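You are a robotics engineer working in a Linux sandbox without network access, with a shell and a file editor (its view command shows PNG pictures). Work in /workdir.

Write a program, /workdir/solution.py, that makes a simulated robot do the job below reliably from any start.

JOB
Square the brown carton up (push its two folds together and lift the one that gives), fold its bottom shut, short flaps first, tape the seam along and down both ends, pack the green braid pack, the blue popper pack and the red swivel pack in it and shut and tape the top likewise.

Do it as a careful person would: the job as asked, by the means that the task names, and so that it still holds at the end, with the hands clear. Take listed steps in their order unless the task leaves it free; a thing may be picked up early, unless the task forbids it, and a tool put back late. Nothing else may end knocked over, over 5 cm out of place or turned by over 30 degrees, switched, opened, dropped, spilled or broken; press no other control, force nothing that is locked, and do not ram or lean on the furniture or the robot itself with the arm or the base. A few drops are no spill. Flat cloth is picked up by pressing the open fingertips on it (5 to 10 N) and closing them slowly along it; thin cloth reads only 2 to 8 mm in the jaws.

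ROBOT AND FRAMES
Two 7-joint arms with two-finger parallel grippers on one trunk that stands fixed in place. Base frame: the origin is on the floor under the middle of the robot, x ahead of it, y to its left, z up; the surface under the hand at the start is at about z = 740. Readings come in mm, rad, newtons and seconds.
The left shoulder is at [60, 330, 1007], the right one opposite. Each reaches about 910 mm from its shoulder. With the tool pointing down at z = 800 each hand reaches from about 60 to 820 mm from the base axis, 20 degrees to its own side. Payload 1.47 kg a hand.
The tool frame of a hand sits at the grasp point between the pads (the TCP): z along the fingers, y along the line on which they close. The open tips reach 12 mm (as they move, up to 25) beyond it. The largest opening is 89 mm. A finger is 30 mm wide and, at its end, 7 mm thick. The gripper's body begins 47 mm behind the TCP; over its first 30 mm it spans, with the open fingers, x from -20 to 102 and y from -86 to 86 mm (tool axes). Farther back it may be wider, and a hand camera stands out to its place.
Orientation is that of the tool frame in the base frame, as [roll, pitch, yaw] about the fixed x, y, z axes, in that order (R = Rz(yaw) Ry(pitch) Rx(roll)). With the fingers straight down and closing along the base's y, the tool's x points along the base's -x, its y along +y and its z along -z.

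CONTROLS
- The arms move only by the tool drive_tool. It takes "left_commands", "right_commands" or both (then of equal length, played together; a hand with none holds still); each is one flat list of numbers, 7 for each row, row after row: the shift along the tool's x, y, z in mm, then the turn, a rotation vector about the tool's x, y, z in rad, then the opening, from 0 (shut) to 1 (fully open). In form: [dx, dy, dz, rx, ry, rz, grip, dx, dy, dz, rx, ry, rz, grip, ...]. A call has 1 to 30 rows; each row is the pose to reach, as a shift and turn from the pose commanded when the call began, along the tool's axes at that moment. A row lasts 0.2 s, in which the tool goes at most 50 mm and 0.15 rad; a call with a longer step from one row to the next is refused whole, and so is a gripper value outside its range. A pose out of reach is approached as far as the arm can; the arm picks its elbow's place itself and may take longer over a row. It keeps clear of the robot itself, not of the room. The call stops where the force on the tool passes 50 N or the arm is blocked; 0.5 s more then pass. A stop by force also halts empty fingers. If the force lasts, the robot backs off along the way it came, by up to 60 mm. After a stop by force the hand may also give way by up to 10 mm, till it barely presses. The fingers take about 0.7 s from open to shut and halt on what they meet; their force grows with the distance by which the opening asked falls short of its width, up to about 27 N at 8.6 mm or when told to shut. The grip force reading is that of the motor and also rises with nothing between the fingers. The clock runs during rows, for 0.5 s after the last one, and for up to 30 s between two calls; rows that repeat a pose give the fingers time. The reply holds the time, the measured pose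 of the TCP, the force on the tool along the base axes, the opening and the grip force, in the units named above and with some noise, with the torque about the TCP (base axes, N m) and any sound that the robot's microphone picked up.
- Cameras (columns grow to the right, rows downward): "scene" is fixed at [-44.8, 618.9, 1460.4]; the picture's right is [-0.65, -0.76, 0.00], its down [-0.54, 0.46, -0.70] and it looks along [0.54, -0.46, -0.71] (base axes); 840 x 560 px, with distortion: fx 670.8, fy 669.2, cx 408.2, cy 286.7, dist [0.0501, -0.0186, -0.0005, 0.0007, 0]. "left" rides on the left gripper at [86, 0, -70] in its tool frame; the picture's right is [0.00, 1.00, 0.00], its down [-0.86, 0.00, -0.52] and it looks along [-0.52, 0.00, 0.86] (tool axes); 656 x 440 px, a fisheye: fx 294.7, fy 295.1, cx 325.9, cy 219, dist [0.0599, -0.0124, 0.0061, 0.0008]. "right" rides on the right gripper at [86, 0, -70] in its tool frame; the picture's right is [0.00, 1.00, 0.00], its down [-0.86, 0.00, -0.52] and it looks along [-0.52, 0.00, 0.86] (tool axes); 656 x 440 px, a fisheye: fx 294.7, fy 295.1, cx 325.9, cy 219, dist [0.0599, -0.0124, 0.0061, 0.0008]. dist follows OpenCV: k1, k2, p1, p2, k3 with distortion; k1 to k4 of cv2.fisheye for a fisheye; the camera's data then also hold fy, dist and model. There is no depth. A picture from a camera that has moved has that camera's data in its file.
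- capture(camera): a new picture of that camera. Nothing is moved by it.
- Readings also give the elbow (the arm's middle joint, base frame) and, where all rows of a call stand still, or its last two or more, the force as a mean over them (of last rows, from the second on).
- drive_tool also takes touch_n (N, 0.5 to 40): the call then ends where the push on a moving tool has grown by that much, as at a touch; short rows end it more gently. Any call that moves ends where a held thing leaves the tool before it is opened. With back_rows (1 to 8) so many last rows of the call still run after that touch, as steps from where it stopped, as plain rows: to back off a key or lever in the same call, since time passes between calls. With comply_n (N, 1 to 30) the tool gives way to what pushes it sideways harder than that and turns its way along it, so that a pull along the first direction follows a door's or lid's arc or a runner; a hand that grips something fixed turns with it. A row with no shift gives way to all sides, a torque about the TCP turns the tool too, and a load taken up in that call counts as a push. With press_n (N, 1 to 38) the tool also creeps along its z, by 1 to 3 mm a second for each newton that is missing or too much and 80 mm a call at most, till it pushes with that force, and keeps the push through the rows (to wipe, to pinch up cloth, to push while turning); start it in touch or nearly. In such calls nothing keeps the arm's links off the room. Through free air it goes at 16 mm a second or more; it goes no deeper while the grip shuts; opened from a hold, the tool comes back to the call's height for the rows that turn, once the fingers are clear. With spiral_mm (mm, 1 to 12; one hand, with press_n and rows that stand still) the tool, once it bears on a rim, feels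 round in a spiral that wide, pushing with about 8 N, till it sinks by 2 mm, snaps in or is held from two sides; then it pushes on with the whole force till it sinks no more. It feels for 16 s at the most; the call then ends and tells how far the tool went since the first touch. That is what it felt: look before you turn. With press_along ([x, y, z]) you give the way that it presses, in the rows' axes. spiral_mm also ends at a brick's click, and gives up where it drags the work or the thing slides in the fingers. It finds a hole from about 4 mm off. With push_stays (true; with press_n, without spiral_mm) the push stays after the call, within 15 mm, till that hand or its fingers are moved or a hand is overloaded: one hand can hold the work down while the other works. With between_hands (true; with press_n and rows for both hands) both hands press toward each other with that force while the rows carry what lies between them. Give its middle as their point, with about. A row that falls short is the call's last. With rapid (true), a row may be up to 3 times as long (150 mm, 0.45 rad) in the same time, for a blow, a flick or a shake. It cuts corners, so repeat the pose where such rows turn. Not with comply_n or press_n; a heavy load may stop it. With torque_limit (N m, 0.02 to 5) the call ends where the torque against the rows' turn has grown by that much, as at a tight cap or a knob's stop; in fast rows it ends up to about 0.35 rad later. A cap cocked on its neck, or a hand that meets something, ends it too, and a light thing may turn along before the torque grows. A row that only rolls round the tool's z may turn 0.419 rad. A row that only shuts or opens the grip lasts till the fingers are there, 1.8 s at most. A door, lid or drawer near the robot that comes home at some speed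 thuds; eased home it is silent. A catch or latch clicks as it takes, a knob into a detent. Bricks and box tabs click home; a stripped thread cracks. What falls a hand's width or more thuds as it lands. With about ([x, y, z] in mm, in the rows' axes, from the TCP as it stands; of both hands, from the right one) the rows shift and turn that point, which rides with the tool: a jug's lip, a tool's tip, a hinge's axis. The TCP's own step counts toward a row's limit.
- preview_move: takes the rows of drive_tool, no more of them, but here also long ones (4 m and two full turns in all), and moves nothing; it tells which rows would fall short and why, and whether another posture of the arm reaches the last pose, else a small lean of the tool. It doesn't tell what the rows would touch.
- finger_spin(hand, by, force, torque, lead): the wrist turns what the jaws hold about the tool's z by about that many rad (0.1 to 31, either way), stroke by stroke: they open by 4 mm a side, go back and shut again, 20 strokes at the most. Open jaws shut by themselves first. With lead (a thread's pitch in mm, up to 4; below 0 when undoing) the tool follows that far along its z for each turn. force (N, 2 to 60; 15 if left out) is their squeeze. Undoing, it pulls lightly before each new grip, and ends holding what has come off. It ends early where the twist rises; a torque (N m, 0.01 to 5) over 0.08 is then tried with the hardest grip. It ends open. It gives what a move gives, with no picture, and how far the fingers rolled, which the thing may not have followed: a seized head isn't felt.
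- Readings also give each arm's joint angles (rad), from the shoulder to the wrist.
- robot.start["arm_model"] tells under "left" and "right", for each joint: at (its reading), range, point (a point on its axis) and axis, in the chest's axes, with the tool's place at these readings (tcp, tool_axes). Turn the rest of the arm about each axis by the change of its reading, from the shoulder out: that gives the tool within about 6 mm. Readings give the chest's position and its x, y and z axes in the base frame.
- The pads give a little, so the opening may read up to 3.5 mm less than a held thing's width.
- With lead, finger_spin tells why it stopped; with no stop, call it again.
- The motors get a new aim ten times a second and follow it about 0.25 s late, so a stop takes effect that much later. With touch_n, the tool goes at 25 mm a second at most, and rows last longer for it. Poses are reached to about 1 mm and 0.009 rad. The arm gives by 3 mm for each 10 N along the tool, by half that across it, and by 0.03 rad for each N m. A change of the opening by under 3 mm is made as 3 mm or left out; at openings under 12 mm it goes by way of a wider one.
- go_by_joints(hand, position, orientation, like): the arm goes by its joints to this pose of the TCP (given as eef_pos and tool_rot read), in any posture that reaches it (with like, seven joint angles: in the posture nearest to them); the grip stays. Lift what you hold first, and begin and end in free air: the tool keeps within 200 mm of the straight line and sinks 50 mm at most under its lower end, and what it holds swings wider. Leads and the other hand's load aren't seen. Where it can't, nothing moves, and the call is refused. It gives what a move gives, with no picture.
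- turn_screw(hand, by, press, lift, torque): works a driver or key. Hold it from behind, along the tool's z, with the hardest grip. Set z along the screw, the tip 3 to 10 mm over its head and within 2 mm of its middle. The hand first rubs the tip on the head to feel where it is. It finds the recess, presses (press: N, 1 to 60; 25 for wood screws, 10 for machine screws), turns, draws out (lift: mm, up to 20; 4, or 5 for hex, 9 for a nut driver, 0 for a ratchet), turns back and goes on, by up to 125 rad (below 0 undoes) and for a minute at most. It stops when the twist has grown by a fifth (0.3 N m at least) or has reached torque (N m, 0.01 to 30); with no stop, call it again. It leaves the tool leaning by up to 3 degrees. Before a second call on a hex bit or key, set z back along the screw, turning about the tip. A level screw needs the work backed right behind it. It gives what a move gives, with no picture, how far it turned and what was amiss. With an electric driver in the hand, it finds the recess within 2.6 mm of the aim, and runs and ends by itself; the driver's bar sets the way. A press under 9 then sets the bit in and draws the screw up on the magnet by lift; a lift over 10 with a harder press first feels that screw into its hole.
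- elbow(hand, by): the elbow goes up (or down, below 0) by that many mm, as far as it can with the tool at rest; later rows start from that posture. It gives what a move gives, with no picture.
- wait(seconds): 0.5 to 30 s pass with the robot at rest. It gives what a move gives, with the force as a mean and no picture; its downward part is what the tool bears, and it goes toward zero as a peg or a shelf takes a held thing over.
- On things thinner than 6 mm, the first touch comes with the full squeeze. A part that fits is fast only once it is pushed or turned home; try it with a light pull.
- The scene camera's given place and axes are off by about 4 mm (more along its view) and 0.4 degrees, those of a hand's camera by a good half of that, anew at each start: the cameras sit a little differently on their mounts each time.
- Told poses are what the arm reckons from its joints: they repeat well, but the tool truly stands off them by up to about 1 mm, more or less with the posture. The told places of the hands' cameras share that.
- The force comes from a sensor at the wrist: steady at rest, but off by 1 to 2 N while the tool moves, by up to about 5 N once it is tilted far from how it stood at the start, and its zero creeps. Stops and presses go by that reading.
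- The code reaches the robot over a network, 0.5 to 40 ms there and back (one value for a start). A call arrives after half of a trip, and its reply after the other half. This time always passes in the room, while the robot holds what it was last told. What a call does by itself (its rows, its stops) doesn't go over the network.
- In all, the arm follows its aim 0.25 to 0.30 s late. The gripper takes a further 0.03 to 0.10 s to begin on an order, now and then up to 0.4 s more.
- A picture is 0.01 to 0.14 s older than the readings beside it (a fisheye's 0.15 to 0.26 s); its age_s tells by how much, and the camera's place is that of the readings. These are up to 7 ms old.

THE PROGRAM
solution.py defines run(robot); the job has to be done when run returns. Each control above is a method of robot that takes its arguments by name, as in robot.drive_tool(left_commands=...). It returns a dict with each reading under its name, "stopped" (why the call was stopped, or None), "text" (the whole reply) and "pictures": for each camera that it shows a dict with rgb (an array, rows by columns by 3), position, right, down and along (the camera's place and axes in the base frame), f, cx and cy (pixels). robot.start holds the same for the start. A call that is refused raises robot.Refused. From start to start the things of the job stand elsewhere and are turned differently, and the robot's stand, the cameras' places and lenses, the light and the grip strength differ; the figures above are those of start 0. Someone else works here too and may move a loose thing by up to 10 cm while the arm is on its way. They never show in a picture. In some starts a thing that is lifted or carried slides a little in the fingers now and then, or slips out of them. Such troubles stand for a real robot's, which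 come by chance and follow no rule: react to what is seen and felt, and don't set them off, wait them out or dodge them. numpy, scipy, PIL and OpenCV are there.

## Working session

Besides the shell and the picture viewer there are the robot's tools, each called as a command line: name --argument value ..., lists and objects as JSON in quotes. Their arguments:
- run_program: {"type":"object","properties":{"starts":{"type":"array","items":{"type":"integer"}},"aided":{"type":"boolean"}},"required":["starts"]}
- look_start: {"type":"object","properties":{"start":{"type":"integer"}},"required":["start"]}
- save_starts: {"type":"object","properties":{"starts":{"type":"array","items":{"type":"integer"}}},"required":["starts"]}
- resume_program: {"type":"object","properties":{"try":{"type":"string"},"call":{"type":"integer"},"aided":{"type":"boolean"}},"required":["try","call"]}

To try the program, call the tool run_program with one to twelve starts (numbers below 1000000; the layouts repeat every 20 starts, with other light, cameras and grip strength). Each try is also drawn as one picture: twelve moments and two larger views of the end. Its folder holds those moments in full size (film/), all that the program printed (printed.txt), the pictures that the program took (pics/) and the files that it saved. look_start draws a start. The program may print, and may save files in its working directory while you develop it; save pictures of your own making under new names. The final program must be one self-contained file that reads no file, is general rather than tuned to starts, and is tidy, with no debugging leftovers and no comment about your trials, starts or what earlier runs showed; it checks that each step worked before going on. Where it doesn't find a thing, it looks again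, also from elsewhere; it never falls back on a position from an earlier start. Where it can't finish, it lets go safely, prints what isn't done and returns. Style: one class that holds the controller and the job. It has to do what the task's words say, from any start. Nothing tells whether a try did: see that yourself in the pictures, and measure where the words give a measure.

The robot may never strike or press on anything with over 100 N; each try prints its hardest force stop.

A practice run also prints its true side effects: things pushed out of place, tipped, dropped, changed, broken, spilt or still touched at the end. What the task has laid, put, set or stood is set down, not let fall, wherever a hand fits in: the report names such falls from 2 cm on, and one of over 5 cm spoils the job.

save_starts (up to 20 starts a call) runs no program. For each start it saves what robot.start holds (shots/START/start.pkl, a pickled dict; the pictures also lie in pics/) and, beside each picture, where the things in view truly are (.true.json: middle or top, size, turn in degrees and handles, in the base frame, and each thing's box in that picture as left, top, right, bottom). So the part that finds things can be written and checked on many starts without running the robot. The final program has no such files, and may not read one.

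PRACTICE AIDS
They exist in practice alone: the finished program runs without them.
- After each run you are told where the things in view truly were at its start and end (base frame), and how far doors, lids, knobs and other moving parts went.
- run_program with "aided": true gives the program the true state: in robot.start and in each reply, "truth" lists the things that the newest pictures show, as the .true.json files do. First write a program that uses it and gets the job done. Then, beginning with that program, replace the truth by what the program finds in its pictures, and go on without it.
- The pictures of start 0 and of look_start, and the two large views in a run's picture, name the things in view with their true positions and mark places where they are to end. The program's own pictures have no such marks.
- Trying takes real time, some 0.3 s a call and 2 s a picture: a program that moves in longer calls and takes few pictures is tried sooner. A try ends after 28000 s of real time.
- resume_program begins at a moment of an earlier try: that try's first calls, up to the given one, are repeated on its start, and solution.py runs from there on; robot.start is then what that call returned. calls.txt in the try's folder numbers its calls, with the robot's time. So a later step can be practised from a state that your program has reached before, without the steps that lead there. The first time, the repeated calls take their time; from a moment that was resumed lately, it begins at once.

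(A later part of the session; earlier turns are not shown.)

run_program --starts '[59,60,61,62,63,64,65,66,67,68]' --aided false

```text
start 59: the program ran to its end; ended at 1324 s after 830 calls; force stops 0; side effects: none; picture: runs/062_start59/film.png
truly, at the start (base frame, mm): brown carton middle [482.0, 280.0, 742.0], turned -77.0 degrees; green braid pack middle [626.0, -134.0, 769.0], turned -58.0 degrees; brown carton inside top [438.0, 270.0, 828.0], turned -77.0 degrees; blue popper pack middle [549.0, -181.0, 770.0], turned -58.0 degrees; red swivel pack middle [473.0, -229.0, 767.0], turned -58.0 degrees; brown carton back bottom flap middle [429.0, 94.0, 752.0], turned to 0.0 degrees (shut 90.0, open 0.0); order board middle [549.0, -181.0, 747.0], turned -58.0 degrees; brown carton left wall middle [474.0, 315.0, 749.0], turned to 2.0 degrees (shut 90.0, open 0.0); brown carton left bottom flap middle [386.0, 294.0, 749.0], turned to 0.0 degrees (shut 90.0, open 0.0); brown carton back wall middle [520.0, 115.0, 752.0], turned to 178.0 degrees (shut 90.0, open 0.0); brown carton front bottom flap middle [390.0, 259.0, 742.0], turned to 0.0 degrees (shut 90.0, open 0.0); brown carton left top flap middle [561.0, 335.0, 749.0], turned to 0.0 degrees (shut 90.0, open 0.0); brown carton front top flap middle [573.0, 302.0, 742.0], turned to 0.0 degrees (shut 90.0, open 0.0); brown carton back top flap middle [612.0, 136.0, 752.0], turned to 0.0 degrees (shut 90.0, open 0.0); red tape gun middle [521.0, 578.0, 769.0], turned -2.0 degrees
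truly, at the end (base frame, mm): brown carton middle [525.0, 89.0, 792.0], turned -120.0 degrees; brown carton left wall middle [511.0, 238.0, 792.0], turned to 89.8 degrees (shut 90.0, open 0.0); brown carton left top flap middle [489.0, 201.0, 839.0], turned to 90.0 degrees (shut 90.0, open 0.0); brown carton right top flap middle [411.0, 64.0, 839.0], turned to 90.0 degrees (shut 90.0, open 0.0); brown carton right wall middle [389.0, 27.0, 792.0], turned to 89.8 degrees (shut 90.0, open 0.0); order board middle [549.0, -181.0, 747.0], turned -58.0 degrees; brown carton front top flap middle [488.0, 111.0, 843.0], turned to 90.3 degrees (shut 90.0, open 0.0); red tape gun middle [521.0, 583.0, 769.0], turned -5.0 degrees; brown carton back top flap middle [412.0, 154.0, 843.0], turned to 90.1 degrees (shut 90.0, open 0.0); brown carton back wall middle [375.0, 176.0, 792.0], turned to 90.2 degrees (shut 90.0, open 0.0); carton leaflet middle [819.0, 251.0, 873.0], turned -86.0 degrees
truly, parts that move: brown carton back bottom flap turns from 90 (shut) to 0 (open) degrees: 0 at the start, 0 to 90.3 on the way, 90 at the end; brown carton left wall turns from 90 (shut) to 0 (open) degrees: 2 at the start, 2 to 134.9 on the way, 89.8 at the end; brown carton left bottom flap turns from 90 (shut) to 0 (open) degrees: 0 at the start, 0 to 123.1 on the way, 89.7 at the end; brown carton back wall turns from 90 (shut) to 0 (open) degrees: 178 at the start, 45.1 to 178 on the way, 90.2 at the end; brown carton front bottom flap turns from 90 (shut) to 0 (open) degrees: 0 at the start, -2.5 to 90.3 on the way, 90 at the end; brown carton left top flap turns from 90 (shut) to 0 (open) degrees: 0 at the start, 0 to 122.2 on the way, 90 at the end; brown carton front top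 flap turns from 90 (shut) to 0 (open) degrees: 0 at the start, -1.5 to 90.3 on the way, 90.3 at the end; brown carton back top flap turns from 90 (shut) to 0 (open) degrees: 0 at the start, -2 to 90.3 on the way, 90.1 at the end
The carton is packed and taped.

start 60: the program ran to its end; ended at 1229 s after 749 calls; force stops 0; side effects: none; picture: runs/062_start60/film.png
truly, at the start (base frame, mm): brown carton middle [486.0, 350.0, 742.0], turned -105.0 degrees; green braid pack middle [538.0, -26.0, 769.0], turned -14.0 degrees; brown carton inside top [443.0, 362.0, 828.0], turned -105.0 degrees; blue popper pack middle [516.0, -113.0, 770.0], turned -14.0 degrees; red swivel pack middle [494.0, -200.0, 767.0], turned -14.0 degrees; brown carton left bottom flap middle [408.0, 407.0, 749.0], turned to 0.0 degrees (shut 90.0, open 0.0); brown carton left wall middle [495.0, 384.0, 749.0], turned to 2.0 degrees (shut 90.0, open 0.0); brown carton front bottom flap middle [395.0, 375.0, 742.0], turned to 0.0 degrees (shut 90.0, open 0.0); red tape gun middle [497.0, 600.0, 769.0], turned 16.0 degrees; brown carton left top flap middle [582.0, 360.0, 749.0], turned to 0.0 degrees (shut 90.0, open 0.0); brown carton front top flap middle [576.0, 325.0, 742.0], turned to 0.0 degrees (shut 90.0, open 0.0); order board middle [516.0, -113.0, 747.0], turned -14.0 degrees; brown carton right top flap middle [518.0, 128.0, 745.0], turned to -0.0 degrees (shut 90.0, open 0.0); brown carton right wall middle [432.0, 152.0, 745.0], turned to 2.0 degrees (shut 90.0, open 0.0); brown carton back bottom flap middle [350.0, 211.0, 752.0], turned to 0.0 degrees (shut 90.0, open 0.0); brown carton back top flap middle [532.0, 161.0, 752.0], turned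 to 0.0 degrees (shut 90.0, open 0.0)
truly, at the end (base frame, mm): brown carton middle [525.0, 171.0, 792.0], turned -120.0 degrees; brown carton left wall middle [510.0, 320.0, 792.0], turned to 89.9 degrees (shut 90.0, open 0.0); brown carton right top flap middle [410.0, 146.0, 839.0], turned to 90.0 degrees (shut 90.0, open 0.0); order board middle [516.0, -113.0, 747.0], turned -14.0 degrees; brown carton left top flap middle [489.0, 282.0, 839.0], turned to 90.0 degrees (shut 90.0, open 0.0); brown carton right wall middle [389.0, 108.0, 792.0], turned to 89.9 degrees (shut 90.0, open 0.0); red tape gun middle [497.0, 600.0, 769.0], turned 15.0 degrees; brown carton front top flap middle [487.0, 192.0, 843.0], turned to 90.3 degrees (shut 90.0, open 0.0); brown carton back top flap middle [412.0, 236.0, 843.0], turned to 90.2 degrees (shut 90.0, open 0.0); brown carton back wall middle [374.0, 257.0, 792.0], turned to 90.1 degrees (shut 90.0, open 0.0); brown carton back bottom flap middle [412.0, 236.0, 742.0], turned to 90.0 degrees (shut 90.0, open 0.0); carton leaflet middle [757.0, 181.0, 873.0], turned -89.0 degrees
truly, parts that move: brown carton left bottom flap turns from 90 (shut) to 0 (open) degrees: 0 at the start, 0 to 123 on the way, 89.7 at the end; brown carton left wall turns from 90 (shut) to 0 (open) degrees: 2 at the start, 2 to 135 on the way, 89.9 at the end; brown carton front bottom flap turns from 90 (shut) to 0 (open) degrees: 0 at the start, -2.5 to 90.3 on the way, 90 at the end; brown carton left top flap turns from 90 (shut) to 0 (open) degrees: 0 at the start, 0 to 122.6 on the way, 90 at the end; brown carton front top flap turns from 90 (shut) to 0 (open) degrees: 0 at the start, -1.5 to 90.3 on the way, 90.3 at the end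; brown carton right top flap turns from 90 (shut) to 0 (open) degrees: -0 at the start, -0 to 120.9 on the way, 90 at the end; brown carton right wall turns from 90 (shut) to 0 (open) degrees: 2 at the start, 2 to 91.5 on the way, 89.9 at the end; brown carton back bottom flap turns from 90 (shut) to 0 (open) degrees: 0 at the start, 0 to 90.3 on the way, 90 at the end
The carton is packed and taped.

start 61: the program ran to its end; ended at 1169 s after 722 calls; force stops 0; side effects: none; picture: runs/062_start61/film.png
truly, at the start (base frame, mm): brown carton middle [496.0, 182.0, 742.0], turned -96.0 degrees; green braid pack middle [507.0, -228.0, 769.0], turned 54.0 degrees; brown carton inside top [452.0, 186.0, 828.0], turned -96.0 degrees; blue popper pack middle [580.0, -280.0, 770.0], turned 54.0 degrees; red swivel pack middle [653.0, -333.0, 767.0], turned 54.0 degrees; order board middle [580.0, -280.0, 747.0], turned 54.0 degrees; brown carton right wall middle [475.0, -23.0, 745.0], turned to 2.0 degrees (shut 90.0, open 0.0); brown carton right top flap middle [564.0, -32.0, 745.0], turned to -0.0 degrees (shut 90.0, open 0.0); brown carton back wall middle [478.0, 13.0, 752.0], turned to 178.0 degrees (shut 90.0, open 0.0); brown carton back top flap middle [572.0, 3.0, 752.0], turned to 0.0 degrees (shut 90.0, open 0.0); brown carton right bottom flap middle [385.0, -13.0, 745.0], turned to -0.0 degrees (shut 90.0, open 0.0); brown carton back bottom flap middle [385.0, 23.0, 752.0], turned to 0.0 degrees (shut 90.0, open 0.0); brown carton front bottom flap middle [403.0, 191.0, 742.0], turned to 0.0 degrees (shut 90.0, open 0.0); brown carton left bottom flap middle [411.0, 226.0, 749.0], turned to 0.0 degrees (shut 90.0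, open 0.0); brown carton left wall middle [500.0, 216.0, 749.0], turned to 2.0 degrees (shut 90.0, open 0.0); brown carton left top flap middle [589.0, 207.0, 749.0], turned to 0.0 degrees (shut 90.0, open 0.0)
truly, at the end (base frame, mm): brown carton middle [526.0, 59.0, 792.0], turned -120.0 degrees; red tape gun middle [558.0, 463.0, 769.0], turned -9.0 degrees; brown carton left wall middle [512.0, 208.0, 792.0], turned to 89.7 degrees (shut 90.0, open 0.0); brown carton left top flap middle [490.0, 170.0, 839.0], turned to 90.0 degrees (shut 90.0, open 0.0); brown carton right top flap middle [411.0, 34.0, 839.0], turned to 90.0 degrees (shut 90.0, open 0.0); brown carton right wall middle [390.0, -3.0, 792.0], turned to 89.7 degrees (shut 90.0, open 0.0); brown carton front top flap middle [489.0, 80.0, 843.0], turned to 90.3 degrees (shut 90.0, open 0.0); order board middle [580.0, -280.0, 747.0], turned 54.0 degrees; brown carton back top flap middle [413.0, 124.0, 843.0], turned to 90.2 degrees (shut 90.0, open 0.0); brown carton back wall middle [375.0, 145.0, 792.0], turned to 90.3 degrees (shut 90.0, open 0.0); carton leaflet middle [792.0, 111.0, 873.0], turned -82.0 degrees
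truly, parts that move: brown carton right wall turns from 90 (shut) to 0 (open) degrees: 2 at the start, 2 to 91.2 on the way, 89.7 at the end; brown carton right top flap turns from 90 (shut) to 0 (open) degrees: -0 at the start, -0 to 121.4 on the way, 90 at the end; brown carton back wall turns from 90 (shut) to 0 (open) degrees: 178 at the start, 45.1 to 178 on the way, 90.3 at the end; brown carton back top flap turns from 90 (shut) to 0 (open) degrees: 0 at the start, -1.8 to 90.3 on the way, 90.2 at the end; brown carton right bottom flap turns from 90 (shut) to 0 (open) degrees: -0 at the start, -0 to 121.8 on the way, 89.7 at the end; brown carton back bottom flap turns from 90 (shut) to 0 (open) degrees: 0 at the start, 0 to 90.3 on the way, 90 at the end; brown carton front bottom flap turns from 90 (shut) to 0 (open) degrees: 0 at the start, -2.4 to 90.3 on the way, 90 at the end; brown carton left bottom flap turns from 90 (shut) to 0 (open) degrees: 0 at the start, 0 to 121.8 on the way, 89.7 at the end
The carton is packed and taped.

start 62: the program ran to its end; ended at 1214 s after 774 calls; force stops 0; side effects: none; picture: runs/062_start62/film.png
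truly, at the start (base frame, mm): brown carton middle [483.0, 243.0, 742.0], turned -89.0 degrees; green braid pack middle [544.0, -275.0, 769.0], turned -130.0 degrees; brown carton inside top [438.0, 242.0, 828.0], turned -89.0 degrees; blue popper pack middle [476.0, -217.0, 770.0], turned -130.0 degrees; red swivel pack middle [407.0, -158.0, 767.0], turned -130.0 degrees; brown carton back wall middle [487.0, 73.0, 752.0], turned to 178.0 degrees (shut 90.0, open 0.0); brown carton back bottom flap middle [393.0, 71.0, 752.0], turned to 0.0 degrees (shut 90.0, open 0.0); order board middle [476.0, -217.0, 747.0], turned -130.0 degrees; brown carton back top flap middle [581.0, 76.0, 752.0], turned to 0.0 degrees (shut 90.0, open 0.0); brown carton left bottom flap middle [392.0, 276.0, 749.0], turned to 0.0 degrees (shut 90.0, open 0.0); brown carton front bottom flap middle [389.0, 241.0, 742.0], turned to 0.0 degrees (shut 90.0, open 0.0); brown carton left wall middle [482.0, 278.0, 749.0], turned to 2.0 degrees (shut 90.0, open 0.0); brown carton left top flap middle [572.0, 280.0, 749.0], turned to 0.0 degrees (shut 90.0, open 0.0); brown carton front top flap middle [577.0, 245.0, 742.0], turned to 0.0 degrees (shut 90.0, open 0.0); carton leaflet middle [743.0, 181.0, 873.0], turned -84.0 degrees
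truly, at the end (base frame, mm): brown carton middle [527.0, 63.0, 792.0], turned -120.0 degrees; red tape gun middle [494.0, 532.0, 769.0], turned 3.0 degrees; order board middle [476.0, -217.0, 747.0], turned -130.0 degrees; brown carton right top flap middle [412.0, 39.0, 839.0], turned to 90.0 degrees (shut 90.0, open 0.0); brown carton right wall middle [390.0, 1.0, 792.0], turned to 89.9 degrees (shut 90.0, open 0.0); brown carton front top flap middle [489.0, 85.0, 843.0], turned to 90.3 degrees (shut 90.0, open 0.0); brown carton back top flap middle [414.0, 129.0, 843.0], turned to 90.2 degrees (shut 90.0, open 0.0); brown carton left wall middle [512.0, 212.0, 792.0], turned to 89.9 degrees (shut 90.0, open 0.0); brown carton back wall middle [376.0, 150.0, 792.0], turned to 90.1 degrees (shut 90.0, open 0.0); brown carton left top flap middle [491.0, 175.0, 839.0], turned to 90.0 degrees (shut 90.0, open 0.0); carton leaflet middle [743.0, 181.0, 873.0], turned -84.0 degrees
truly, parts that move: brown carton back wall turns from 90 (shut) to 0 (open) degrees: 178 at the start, 45.5 to 178 on the way, 90.1 at the end; brown carton back bottom flap turns from 90 (shut) to 0 (open) degrees: 0 at the start, 0 to 90.3 on the way, 90 at the end; brown carton back top flap turns from 90 (shut) to 0 (open) degrees: 0 at the start, -0.9 to 90.3 on the way, 90.2 at the end; brown carton left bottom flap turns from 90 (shut) to 0 (open) degrees: 0 at the start, 0 to 123.7 on the way, 89.7 at the end; brown carton front bottom flap turns from 90 (shut) to 0 (open) degrees: 0 at the start, -2.3 to 90.3 on the way, 90 at the end; brown carton left wall turns from 90 (shut) to 0 (open) degrees: 2 at the start, 2 to 134.5 on the way, 89.9 at the end; brown carton left top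 flap turns from 90 (shut) to 0 (open) degrees: 0 at the start, 0 to 122.1 on the way, 90 at the end; brown carton front top flap turns from 90 (shut) to 0 (open) degrees: 0 at the start, -1.4 to 90.3 on the way, 90.3 at the end
The carton is packed and taped.

start 63: the program ran to its end; ended at 1271 s after 823 calls; force stops 0; side effects: none; picture: runs/062_start63/film.png
truly, at the start (base frame, mm): green braid pack middle [384.0, -213.0, 769.0], turned 87.0 degrees; brown carton inside top [403.0, 179.0, 828.0], turned -91.0 degrees; blue popper pack middle [473.0, -218.0, 770.0], turned 87.0 degrees; red swivel pack middle [563.0, -223.0, 767.0], turned 87.0 degrees; order board middle [473.0, -218.0, 747.0], turned 87.0 degrees; brown carton left wall middle [448.0, 213.0, 749.0], turned to 2.0 degrees (shut 90.0, open 0.0); brown carton left bottom flap middle [358.0, 215.0, 749.0], turned to 0.0 degrees (shut 90.0, open 0.0); brown carton front bottom flap middle [354.0, 180.0, 742.0], turned to 0.0 degrees (shut 90.0, open 0.0); brown carton left top flap middle [538.0, 210.0, 749.0], turned to 0.0 degrees (shut 90.0, open 0.0); brown carton front top flap middle [541.0, 175.0, 742.0], turned to 0.0 degrees (shut 90.0, open 0.0); brown carton right top flap middle [532.0, -30.0, 745.0], turned to -0.0 degrees (shut 90.0, open 0.0); red tape gun middle [442.0, 426.0, 769.0], turned 8.0 degrees; brown carton back wall middle [443.0, 8.0, 752.0], turned to 178.0 degrees (shut 90.0, open 0.0); brown carton right wall middle [442.0, -28.0, 745.0], turned to 2.0 degrees (shut 90.0, open 0.0); brown carton back top flap middle [537.0, 5.0, 752.0], turned to 0.0 degrees (shut 90.0, open 0.0); brown carton back bottom flap middle [349.0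, 10.0, 752.0], turned to 0.0 degrees (shut 90.0, open 0.0)
truly, at the end (base frame, mm): brown carton middle [515.0, 58.0, 792.0], turned -120.0 degrees; red tape gun middle [441.0, 426.0, 769.0], turned 7.0 degrees; order board middle [474.0, -218.0, 747.0], turned 87.0 degrees; brown carton right top flap middle [400.0, 32.0, 839.0], turned to 90.0 degrees (shut 90.0, open 0.0); brown carton right wall middle [379.0, -6.0, 792.0], turned to 89.5 degrees (shut 90.0, open 0.0); brown carton front top flap middle [477.0, 79.0, 843.0], turned to 90.3 degrees (shut 90.0, open 0.0); brown carton left wall middle [499.0, 206.0, 792.0], turned to 89.5 degrees (shut 90.0, open 0.0); brown carton left top flap middle [478.0, 168.0, 839.0], turned to 90.0 degrees (shut 90.0, open 0.0); brown carton back wall middle [363.0, 143.0, 792.0], turned to 90.5 degrees (shut 90.0, open 0.0); brown carton back top flap middle [401.0, 121.0, 843.0], turned to 90.1 degrees (shut 90.0, open 0.0); carton leaflet middle [689.0, 110.0, 873.0], turned -88.0 degrees
truly, parts that move: brown carton left wall turns from 90 (shut) to 0 (open) degrees: 2 at the start, 2 to 134.4 on the way, 89.5 at the end; brown carton left bottom flap turns from 90 (shut) to 0 (open) degrees: 0 at the start, 0 to 123.8 on the way, 89.7 at the end; brown carton front bottom flap turns from 90 (shut) to 0 (open) degrees: 0 at the start, -1.7 to 90.3 on the way, 90 at the end; brown carton left top flap turns from 90 (shut) to 0 (open) degrees: 0 at the start, 0 to 122.5 on the way, 90 at the end; brown carton front top flap turns from 90 (shut) to 0 (open) degrees: 0 at the start, -1.5 to 90.3 on the way, 90.3 at the end; brown carton right top flap turns from 90 (shut) to 0 (open) degrees: -0 at the start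, -0 to 123.2 on the way, 90 at the end; brown carton back wall turns from 90 (shut) to 0 (open) degrees: 178 at the start, 45.6 to 178 on the way, 90.5 at the end; brown carton right wall turns from 90 (shut) to 0 (open) degrees: 2 at the start, 2 to 90.3 on the way, 89.5 at the end
The carton is packed and taped.

start 64: the program ran to its end; ended at 1297 s after 793 calls; force stops 0; side effects: none; picture: runs/062_start64/film.png
truly, at the start (base frame, mm): green braid pack middle [557.0, -231.0, 769.0], turned -52.0 degrees; brown carton inside top [455.0, 149.0, 828.0], turned -84.0 degrees; blue popper pack middle [486.0, -286.0, 770.0], turned -52.0 degrees; red swivel pack middle [416.0, -342.0, 767.0], turned -52.0 degrees; brown carton left wall middle [496.0, 189.0, 749.0], turned to 2.0 degrees (shut 90.0, open 0.0); brown carton left bottom flap middle [406.0, 179.0, 749.0], turned to 0.0 degrees (shut 90.0, open 0.0); brown carton left top flap middle [585.0, 198.0, 749.0], turned to 0.0 degrees (shut 90.0, open 0.0); brown carton front bottom flap middle [406.0, 144.0, 742.0], turned to 0.0 degrees (shut 90.0, open 0.0); brown carton front top flap middle [593.0, 164.0, 742.0], turned to 0.0 degrees (shut 90.0, open 0.0); red tape gun middle [490.0, 453.0, 769.0], turned 13.0 degrees; carton leaflet middle [760.0, 130.0, 873.0], turned -89.0 degrees; brown carton back wall middle [518.0, -15.0, 752.0], turned to 178.0 degrees (shut 90.0, open 0.0); order board middle [486.0, -287.0, 747.0], turned -52.0 degrees; brown carton back bottom flap middle [424.0, -25.0, 752.0], turned to 0.0 degrees (shut 90.0, open 0.0); brown carton back top flap middle [611.0, -5.0, 752.0], turned to 0.0 degrees (shut 90.0, open 0.0)
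truly, at the end (base frame, mm): brown carton middle [525.0, 47.0, 792.0], turned -120.0 degrees; red tape gun middle [491.0, 451.0, 769.0], turned 12.0 degrees; brown carton right top flap middle [410.0, 23.0, 839.0], turned to 90.0 degrees (shut 90.0, open 0.0); brown carton right wall middle [389.0, -14.0, 792.0], turned to 89.9 degrees (shut 90.0, open 0.0); order board middle [486.0, -287.0, 747.0], turned -52.0 degrees; brown carton front top flap middle [488.0, 69.0, 843.0], turned to 90.3 degrees (shut 90.0, open 0.0); brown carton left wall middle [511.0, 196.0, 792.0], turned to 89.9 degrees (shut 90.0, open 0.0); brown carton left top flap middle [490.0, 159.0, 839.0], turned to 90.0 degrees (shut 90.0, open 0.0); brown carton back top flap middle [412.0, 113.0, 843.0], turned to 90.2 degrees (shut 90.0, open 0.0); brown carton back wall middle [375.0, 135.0, 792.0], turned to 90.1 degrees (shut 90.0, open 0.0); carton leaflet middle [760.0, 130.0, 873.0], turned -89.0 degrees
truly, parts that move: brown carton left wall turns from 90 (shut) to 0 (open) degrees: 2 at the start, 2 to 134.8 on the way, 89.9 at the end; brown carton left bottom flap turns from 90 (shut) to 0 (open) degrees: 0 at the start, 0 to 123.5 on the way, 89.7 at the end; brown carton left top flap turns from 90 (shut) to 0 (open) degrees: 0 at the start, 0 to 122.3 on the way, 90 at the end; brown carton front bottom flap turns from 90 (shut) to 0 (open) degrees: 0 at the start, -2.9 to 90.3 on the way, 90 at the end; brown carton front top flap turns from 90 (shut) to 0 (open) degrees: 0 at the start, -1.5 to 90.3 on the way, 90.3 at the end; brown carton back wall turns from 90 (shut) to 0 (open) degrees: 178 at the start, 45.2 to 178 on the way, 90.1 at the end; brown carton back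 bottom flap turns from 90 (shut) to 0 (open) degrees: 0 at the start, 0 to 90.3 on the way, 90 at the end; brown carton back top flap turns from 90 (shut) to 0 (open) degrees: 0 at the start, -0.6 to 90.3 on the way, 90.2 at the end
The carton is packed and taped.

start 65: the program ran to its end; ended at 1295 s after 811 calls; force stops 0; side effects: none; picture: runs/062_start65/film.png
truly, at the start (base frame, mm): brown carton middle [492.0, 158.0, 742.0], turned -91.0 degrees; green braid pack middle [623.0, -430.0, 769.0], turned -157.0 degrees; brown carton inside top [447.0, 159.0, 828.0], turned -91.0 degrees; blue popper pack middle [588.0, -348.0, 770.0], turned -157.0 degrees; red swivel pack middle [553.0, -265.0, 767.0], turned -157.0 degrees; brown carton left bottom flap middle [403.0, 195.0, 749.0], turned to 0.0 degrees (shut 90.0, open 0.0); brown carton left wall middle [493.0, 193.0, 749.0], turned to 2.0 degrees (shut 90.0, open 0.0); brown carton front bottom flap middle [398.0, 160.0, 742.0], turned to 0.0 degrees (shut 90.0, open 0.0); brown carton left top flap middle [582.0, 191.0, 749.0], turned to 0.0 degrees (shut 90.0, open 0.0); brown carton front top flap middle [586.0, 156.0, 742.0], turned to 0.0 degrees (shut 90.0, open 0.0); brown carton back bottom flap middle [394.0, -10.0, 752.0], turned to 0.0 degrees (shut 90.0, open 0.0); brown carton back wall middle [488.0, -12.0, 752.0], turned to 178.0 degrees (shut 90.0, open 0.0); red tape gun middle [518.0, 403.0, 769.0], turned 4.0 degrees; brown carton right bottom flap middle [397.0, -45.0, 745.0], turned to -0.0 degrees (shut 90.0, open 0.0); brown carton back top flap middle [582.0, -14.0, 752.0], turned to 0.0 degrees (shut 90.0, open 0.0); order board middle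 [588.0, -348.0, 747.0], turned -157.0 degrees
truly, at the end (base frame, mm): brown carton middle [526.0, 53.0, 792.0], turned -120.0 degrees; red tape gun middle [518.0, 401.0, 769.0], turned 4.0 degrees; brown carton right top flap middle [411.0, 27.0, 839.0], turned to 90.0 degrees (shut 90.0, open 0.0); brown carton right wall middle [390.0, -10.0, 792.0], turned to 89.9 degrees (shut 90.0, open 0.0); brown carton left wall middle [511.0, 201.0, 792.0], turned to 89.9 degrees (shut 90.0, open 0.0); brown carton left top flap middle [490.0, 164.0, 839.0], turned to 90.0 degrees (shut 90.0, open 0.0); brown carton front top flap middle [488.0, 74.0, 843.0], turned to 90.3 degrees (shut 90.0, open 0.0); brown carton back top flap middle [413.0, 117.0, 843.0], turned to 90.1 degrees (shut 90.0, open 0.0); brown carton back wall middle [375.0, 139.0, 792.0], turned to 90.1 degrees (shut 90.0, open 0.0); order board middle [588.0, -348.0, 747.0], turned -157.0 degrees; carton leaflet middle [816.0, 67.0, 873.0], turned -102.0 degrees
truly, parts that move: brown carton left bottom flap turns from 90 (shut) to 0 (open) degrees: 0 at the start, 0 to 122 on the way, 89.7 at the end; brown carton left wall turns from 90 (shut) to 0 (open) degrees: 2 at the start, 2 to 134.3 on the way, 89.9 at the end; brown carton front bottom flap turns from 90 (shut) to 0 (open) degrees: 0 at the start, -2.4 to 90.3 on the way, 90 at the end; brown carton left top flap turns from 90 (shut) to 0 (open) degrees: 0 at the start, 0 to 121.9 on the way, 90 at the end; brown carton front top flap turns from 90 (shut) to 0 (open) degrees: 0 at the start, -1.4 to 90.3 on the way, 90.3 at the end; brown carton back bottom flap turns from 90 (shut) to 0 (open) degrees: 0 at the start, 0 to 90.3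 on the way, 90 at the end; brown carton back wall turns from 90 (shut) to 0 (open) degrees: 178 at the start, 45.7 to 178 on the way, 90.1 at the end; brown carton right bottom flap turns from 90 (shut) to 0 (open) degrees: -0 at the start, -0 to 123.1 on the way, 89.7 at the end
The carton is packed and taped.

start 66: the program ran to its end; ended at 1264 s after 786 calls; force stops 0; side effects: none; picture: runs/062_start66/film.png
truly, at the start (base frame, mm): brown carton middle [444.0, 245.0, 742.0], turned -86.0 degrees; green braid pack middle [473.0, -303.0, 769.0], turned -174.0 degrees; brown carton inside top [399.0, 243.0, 828.0], turned -86.0 degrees; blue popper pack middle [464.0, -214.0, 770.0], turned -174.0 degrees; red swivel pack middle [455.0, -124.0, 767.0], turned -174.0 degrees; brown carton left bottom flap middle [352.0, 275.0, 749.0], turned to 0.0 degrees (shut 90.0, open 0.0); brown carton left wall middle [442.0, 280.0, 749.0], turned to 2.0 degrees (shut 90.0, open 0.0); brown carton front bottom flap middle [350.0, 240.0, 742.0], turned to 0.0 degrees (shut 90.0, open 0.0); brown carton left top flap middle [531.0, 286.0, 749.0], turned to 0.0 degrees (shut 90.0, open 0.0); brown carton front top flap middle [537.0, 251.0, 742.0], turned to 0.0 degrees (shut 90.0, open 0.0); brown carton back bottom flap middle [361.0, 70.0, 752.0], turned to 0.0 degrees (shut 90.0, open 0.0); brown carton back wall middle [454.0, 76.0, 752.0], turned to 178.0 degrees (shut 90.0, open 0.0); order board middle [464.0, -214.0, 747.0], turned -174.0 degrees; brown carton back top flap middle [548.0, 81.0, 752.0], turned to 0.0 degrees (shut 90.0, open 0.0); carton leaflet middle [730.0, 167.0, 873.0], turned -93.0 degrees; red tape gun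 middle [471.0, 546.0, 769.0], turned 3.0 degrees
truly, at the end (base frame, mm): brown carton middle [517.0, 59.0, 792.0], turned -120.0 degrees; red tape gun middle [471.0, 545.0, 769.0], turned 3.0 degrees; order board middle [464.0, -214.0, 747.0], turned -174.0 degrees; brown carton right top flap middle [402.0, 35.0, 839.0], turned to 90.0 degrees (shut 90.0, open 0.0); brown carton right wall middle [381.0, -2.0, 792.0], turned to 89.9 degrees (shut 90.0, open 0.0); brown carton front top flap middle [480.0, 81.0, 843.0], turned to 90.3 degrees (shut 90.0, open 0.0); brown carton back top flap middle [404.0, 125.0, 843.0], turned to 90.1 degrees (shut 90.0, open 0.0); brown carton back wall middle [367.0, 147.0, 792.0], turned to 90.1 degrees (shut 90.0, open 0.0); brown carton left top flap middle [481.0, 171.0, 839.0], turned to 90.0 degrees (shut 90.0, open 0.0); brown carton left wall middle [503.0, 208.0, 792.0], turned to 89.9 degrees (shut 90.0, open 0.0); carton leaflet middle [730.0, 167.0, 873.0], turned -93.0 degrees
truly, parts that move: brown carton left bottom flap turns from 90 (shut) to 0 (open) degrees: 0 at the start, 0 to 123.4 on the way, 89.7 at the end; brown carton left wall turns from 90 (shut) to 0 (open) degrees: 2 at the start, 2 to 134.5 on the way, 89.9 at the end; brown carton front bottom flap turns from 90 (shut) to 0 (open) degrees: 0 at the start, -1.7 to 90.3 on the way, 90 at the end; brown carton left top flap turns from 90 (shut) to 0 (open) degrees: 0 at the start, 0 to 123.2 on the way, 90 at the end; brown carton front top flap turns from 90 (shut) to 0 (open) degrees: 0 at the start, -1.5 to 90.3 on the way, 90.3 at the end; brown carton back bottom flap turns from 90 (shut) to 0 (open) degrees: 0 at the start, 0 to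 90.3 on the way, 90 at the end; brown carton back wall turns from 90 (shut) to 0 (open) degrees: 178 at the start, 45.5 to 178 on the way, 90.1 at the end; brown carton back top flap turns from 90 (shut) to 0 (open) degrees: 0 at the start, -1.5 to 90.3 on the way, 90.1 at the end
The carton is packed and taped.

start 67: the program ran to its end; ended at 1229 s after 768 calls; force stops 0; side effects: none; picture: runs/062_start67/film.png
truly, at the start (base frame, mm): brown carton middle [431.0, 239.0, 742.0], turned -91.0 degrees; green braid pack middle [631.0, -211.0, 769.0], turned -106.0 degrees; brown carton inside top [386.0, 240.0, 828.0], turned -91.0 degrees; blue popper pack middle [545.0, -187.0, 770.0], turned -106.0 degrees; red swivel pack middle [458.0, -162.0, 767.0], turned -106.0 degrees; brown carton left wall middle [432.0, 274.0, 749.0], turned to 2.0 degrees (shut 90.0, open 0.0); brown carton left top flap middle [521.0, 273.0, 749.0], turned to 0.0 degrees (shut 90.0, open 0.0); brown carton left bottom flap middle [342.0, 275.0, 749.0], turned to 0.0 degrees (shut 90.0, open 0.0); brown carton front top flap middle [525.0, 238.0, 742.0], turned to 0.0 degrees (shut 90.0, open 0.0); brown carton front bottom flap middle [337.0, 240.0, 742.0], turned to 0.0 degrees (shut 90.0, open 0.0); red tape gun middle [464.0, 526.0, 769.0], turned 17.0 degrees; brown carton back wall middle [429.0, 69.0, 752.0], turned to 178.0 degrees (shut 90.0, open 0.0); brown carton back top flap middle [522.0, 68.0, 752.0], turned to 0.0 degrees (shut 90.0, open 0.0); brown carton back bottom flap middle [335.0, 70.0, 752.0], turned to 0.0 degrees (shut 90.0, open 0.0); carton leaflet middle [762.0, 218.0, 873.0], turned -93.0 degrees; brown carton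 right wall middle [428.0, 34.0, 745.0], turned to 2.0 degrees (shut 90.0, open 0.0)
truly, at the end (base frame, mm): brown carton middle [497.0, 60.0, 792.0], turned -120.0 degrees; red tape gun middle [464.0, 526.0, 769.0], turned 16.0 degrees; brown carton right top flap middle [382.0, 35.0, 839.0], turned to 90.0 degrees (shut 90.0, open 0.0); brown carton right wall middle [361.0, -2.0, 792.0], turned to 89.9 degrees (shut 90.0, open 0.0); order board middle [545.0, -187.0, 747.0], turned -106.0 degrees; brown carton front top flap middle [460.0, 81.0, 843.0], turned to 90.3 degrees (shut 90.0, open 0.0); brown carton back top flap middle [384.0, 125.0, 843.0], turned to 90.2 degrees (shut 90.0, open 0.0); brown carton left wall middle [483.0, 209.0, 792.0], turned to 89.9 degrees (shut 90.0, open 0.0); brown carton left top flap middle [462.0, 171.0, 839.0], turned to 90.0 degrees (shut 90.0, open 0.0); brown carton back wall middle [347.0, 147.0, 792.0], turned to 90.1 degrees (shut 90.0, open 0.0); carton leaflet middle [762.0, 218.0, 873.0], turned -93.0 degrees
truly, parts that move: brown carton left wall turns from 90 (shut) to 0 (open) degrees: 2 at the start, 2 to 134.6 on the way, 89.9 at the end; brown carton left top flap turns from 90 (shut) to 0 (open) degrees: 0 at the start, 0 to 122.9 on the way, 90 at the end; brown carton left bottom flap turns from 90 (shut) to 0 (open) degrees: 0 at the start, 0 to 124.3 on the way, 89.7 at the end; brown carton front top flap turns from 90 (shut) to 0 (open) degrees: 0 at the start, -1.5 to 90.3 on the way, 90.3 at the end; brown carton front bottom flap turns from 90 (shut) to 0 (open) degrees: 0 at the start, -2.2 to 90.3 on the way, 90 at the end; brown carton back wall turns from 90 (shut) to 0 (open) degrees: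 178 at the start, 45.4 to 178 on the way, 90.1 at the end; brown carton back top flap turns from 90 (shut) to 0 (open) degrees: 0 at the start, -2 to 90.3 on the way, 90.2 at the end; brown carton back bottom flap turns from 90 (shut) to 0 (open) degrees: 0 at the start, 0 to 90.3 on the way, 90 at the end
The carton is packed and taped.

start 68: the program ran to its end; ended at 1200 s after 741 calls; force stops 0; side effects: none; picture: runs/062_start68/film.png
truly, at the start (base frame, mm): brown carton middle [465.0, 285.0, 742.0], turned -90.0 degrees; green braid pack middle [418.0, -270.0, 769.0], turned 148.0 degrees; brown carton inside top [420.0, 285.0, 828.0], turned -90.0 degrees; blue popper pack middle [466.0, -194.0, 770.0], turned 148.0 degrees; red swivel pack middle [514.0, -118.0, 767.0], turned 148.0 degrees; order board middle [466.0, -194.0, 747.0], turned 148.0 degrees; brown carton right wall middle [465.0, 80.0, 745.0], turned to 2.0 degrees (shut 90.0, open 0.0); brown carton right bottom flap middle [375.0, 80.0, 745.0], turned to -0.0 degrees (shut 90.0, open 0.0); brown carton left bottom flap middle [375.0, 320.0, 749.0], turned to 0.0 degrees (shut 90.0, open 0.0); brown carton front bottom flap middle [371.0, 285.0, 742.0], turned to 0.0 degrees (shut 90.0, open 0.0); brown carton right top flap middle [555.0, 80.0, 745.0], turned to -0.0 degrees (shut 90.0, open 0.0); brown carton back wall middle [465.0, 115.0, 752.0], turned to 178.0 degrees (shut 90.0, open 0.0); brown carton left wall middle [465.0, 320.0, 749.0], turned to 2.0 degrees (shut 90.0, open 0.0); brown carton back bottom flap middle [371.0, 115.0, 752.0], turned to 0.0 degrees (shut 90.0, open 0.0); brown carton back top flap middle [559.0, 115.0, 752.0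], turned to 0.0 degrees (shut 90.0, open 0.0); brown carton left top flap middle [555.0, 320.0, 749.0], turned to 0.0 degrees (shut 90.0, open 0.0)
truly, at the end (base frame, mm): brown carton middle [525.0, 95.0, 792.0], turned -120.0 degrees; red tape gun middle [475.0, 548.0, 769.0], turned 10.0 degrees; order board middle [466.0, -194.0, 747.0], turned 148.0 degrees; brown carton right top flap middle [410.0, 70.0, 839.0], turned to 90.0 degrees (shut 90.0, open 0.0); brown carton right wall middle [388.0, 33.0, 792.0], turned to 89.8 degrees (shut 90.0, open 0.0); brown carton front top flap middle [487.0, 117.0, 843.0], turned to 90.3 degrees (shut 90.0, open 0.0); brown carton back top flap middle [412.0, 160.0, 843.0], turned to 90.2 degrees (shut 90.0, open 0.0); brown carton left wall middle [511.0, 244.0, 792.0], turned to 89.8 degrees (shut 90.0, open 0.0); brown carton left top flap middle [489.0, 207.0, 839.0], turned to 90.0 degrees (shut 90.0, open 0.0); brown carton back wall middle [374.0, 182.0, 792.0], turned to 90.2 degrees (shut 90.0, open 0.0); carton leaflet middle [755.0, 200.0, 873.0], turned -90.0 degrees
truly, parts that move: brown carton right wall turns from 90 (shut) to 0 (open) degrees: 2 at the start, 2 to 91.7 on the way, 89.8 at the end; brown carton right bottom flap turns from 90 (shut) to 0 (open) degrees: -0 at the start, -0 to 122.3 on the way, 89.7 at the end; brown carton left bottom flap turns from 90 (shut) to 0 (open) degrees: 0 at the start, 0 to 121.9 on the way, 89.7 at the end; brown carton front bottom flap turns from 90 (shut) to 0 (open) degrees: 0 at the start, -2.6 to 90.3 on the way, 90 at the end; brown carton right top flap turns from 90 (shut) to 0 (open) degrees: -0 at the start, -0 to 121.2 on the way, 90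 at the end; brown carton back wall turns from 90 (shut) to 0 (open) degrees: 178 at the start, 45 to 178 on the way, 90.2 at the end; brown carton left wall turns from 90 (shut) to 0 (open) degrees: 2 at the start, 2 to 135 on the way, 89.8 at the end; brown carton back bottom flap turns from 90 (shut) to 0 (open) degrees: 0 at the start, 0 to 90.3 on the way, 90 at the end
The carton is packed and taped.
```

```bash
cd /workdir/dev; cat sheet2.py; export OMP_NUM_THREADS=1; timeout 280 python3 sheet2.py 062 /workdir/tmp/x1.png 59 60 61 62 63; timeout 280 python3 sheet2.py 062 /workdir/tmp/x2.png 64 65 66 67 68
```

```text
"""Per try: bottom tape (both ends), packs inside, top tape (both ends); the looks are told by the left camera's height."""
import sys, json
sys.path.insert(0, '/workdir/dev')
from tails import *
def low_pairs(items):
    out = {180: [], 0: []}
    for k, it in enumerate(items):
        if len(it) == 2:
            c = json.load(open(it[0][:-4] + '.json')); z = c['position'][2]
            for roll, top in ((180, 928.3), (0, 844.6)):
                if min(abs(z - top - 190), abs(z - top - 160)) < 2.5 and -.75 < c['along'][2] < -.55: out[roll].append(k)
    return out
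if __name__ == '__main__':
    rows = []
    for s in sys.argv[3:]:
        d = f'/workdir/runs/{sys.argv[1]}_start{s}'; seq, items = items_of(d); low = low_pairs(items)
        packs = [m.end() - 1 for m in re.finditer('rrPP', seq)]
        print(s, seq, low)
        sel = [*items[low[180][-1]], items[packs[-1]][1], *items[low[0][-1]]]; tiles = []
        for f in sel:
            im = cv2.resize(cv2.imread(f)[70:330, 185:475], (261, 234), interpolation=cv2.INTER_AREA)
            cv2.putText(im, f'{s} ' + os.path.basename(f)[:-4], (3, 14), 0, .45, (0, 255, 255), 1); tiles.append(im)
        rows.append(np.hstack(tiles))
        p = new(); p.state = dict(p.state); p.calibrate([view_of(p, it[0], [500, 100, 740]) for it in items[:8]])
        for roll in (180, 0):
            views = fitted(p, items[low[roll][-1]], roll); zs = np.arange(-10, -96, -2); say = []
            for v in views:
                c = np.array([p.tape_contrast(v, SIDE[v['hand']] * HALF_LENGTH, z) for z in zs]); bare = zs[c < c[:10].mean() / 2]
                say.append('%s tail %s (%.2f)' % (v['hand'], -bare[0] if len(bare) else 'whole wall', c[:15].min()))
            print('   ', 'top' if not roll else 'bottom', *say, 'lid %.2f' % min(max(p.tape_contrast(v, y) for v in views) for y in range(-115, 116, 10)), sep=' | ', flush=True)
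    cv2.imwrite(sys.argv[2], np.vstack(rows))
59 rrrrllllPPPPPPPPPPPllPrlrrlllPPPPPPPrrPPrrPPrrrrrPPPPPPPPPllPrlrrlrrlllllrrlllP {180: [29], 0: [78]}
    | bottom | left tail 62 (0.63) | right tail 60 (0.54) | lid 0.66
    | top | left tail whole wall (0.64) | right tail whole wall (0.52) | lid 0.65
60 rrrrllllPPPPPPPPPPPPPllPrlrrlllPPPPPPPrrPPrrPPrrrrrPPPPPPPPPllPrlrrlllP {180: [31], 0: [70]}
    | bottom | left tail 62 (0.70) | right tail 62 (0.58) | lid 0.61
    | top | left tail whole wall (0.68) | right tail whole wall (0.70) | lid 0.58
61 rrrrllllPPPPPPPPPPPllPrlrrlllPPPPPPPrrPPrrPPrrPPPPPPPPPllPrlrrlllP {180: [29], 0: [65]}
    | bottom | left tail 62 (0.65) | right tail 60 (0.45) | lid 0.59
    | top | left tail whole wall (0.71) | right tail whole wall (0.46) | lid 0.60
62 rrrrllllPPPPPPPPPlllPPllPrlrrlllPPPPPPPrrPPrrPPrrPPPPPPPPPllPrlrrlllPlll {180: [32], 0: [68]}
    | bottom | left tail 64 (0.42) | right tail 60 (0.57) | lid 0.65
    | top | left tail whole wall (0.69) | right tail whole wall (0.66) | lid 0.63
63 rrrrllllPPPPPPPPPPPlllPPllPrlrrlllPPPPPPPrrPPrrPPrrrrllPrrPPPPPPPPPllPrlrrlllPlll {180: [34], 0: [77]}
    | bottom | left tail 62 (0.43) | right tail 60 (0.74) | lid 0.62
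    | top | left tail whole wall (0.56) | right tail whole wall (0.70) | lid 0.63
64 rrrrllllPPPPPPPPPPPPPPlllPPllPrlrrlllPPPPPPPrrPPrrPPrrrrrPPPPPPPPPllPrlrrlllPlll {180: [37], 0: [76]}
    | bottom | left tail 62 (0.59) | right tail 60 (0.55) | lid 0.62
    | top | left tail whole wall (0.65) | right tail whole wall (0.68) | lid 0.60
65 rrrrllllPPPPPPPPPlllPPllPrlrrlllPPPPPPPrrrrllPrrrrrPPrrPPrrPPPPPPPPPllPrlrrlllPlll {180: [32], 0: [78]}
    | bottom | left tail 62 (0.68) | right tail 62 (0.49) | lid 0.62
    | top | left tail whole wall (0.65) | right tail whole wall (0.44) | lid 0.57
66 rrrrllllPPPPPPPPPPPlllPPllPrlrrlllPPPPPPPrrPPrrPPrrPPPPPPPPPllPrlrrlllPlll {180: [34], 0: [70]}
    | bottom | left tail 62 (0.52) | right tail 60 (0.51) | lid 0.64
    | top | left tail whole wall (0.73) | right tail whole wall (0.67) | lid 0.65
67 rrrrllllPPPPPPPPPPPlllPPllPrlrrlllPPPPPPPrrPPrrPPrrPPPPPPPPPllPrlrrlllPlll {180: [34], 0: [70]}
    | bottom | left tail 60 (0.60) | right tail 58 (0.55) | lid 0.59
    | top | left tail whole wall (0.72) | right tail whole wall (0.56) | lid 0.63
68 rrrrllllPPPPPPPPPPPPlllPPllPrlrrlllPPPPPPPrrPPrrPPrrPPPPPPPPPllPrlrrlllPlll {180: [35], 0: [71]}
    | bottom | left tail 62 (0.52) | right tail 60 (0.56) | lid 0.62
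    | top | left tail whole wall (0.74) | right tail whole wall (0.71) | lid 0.65
```

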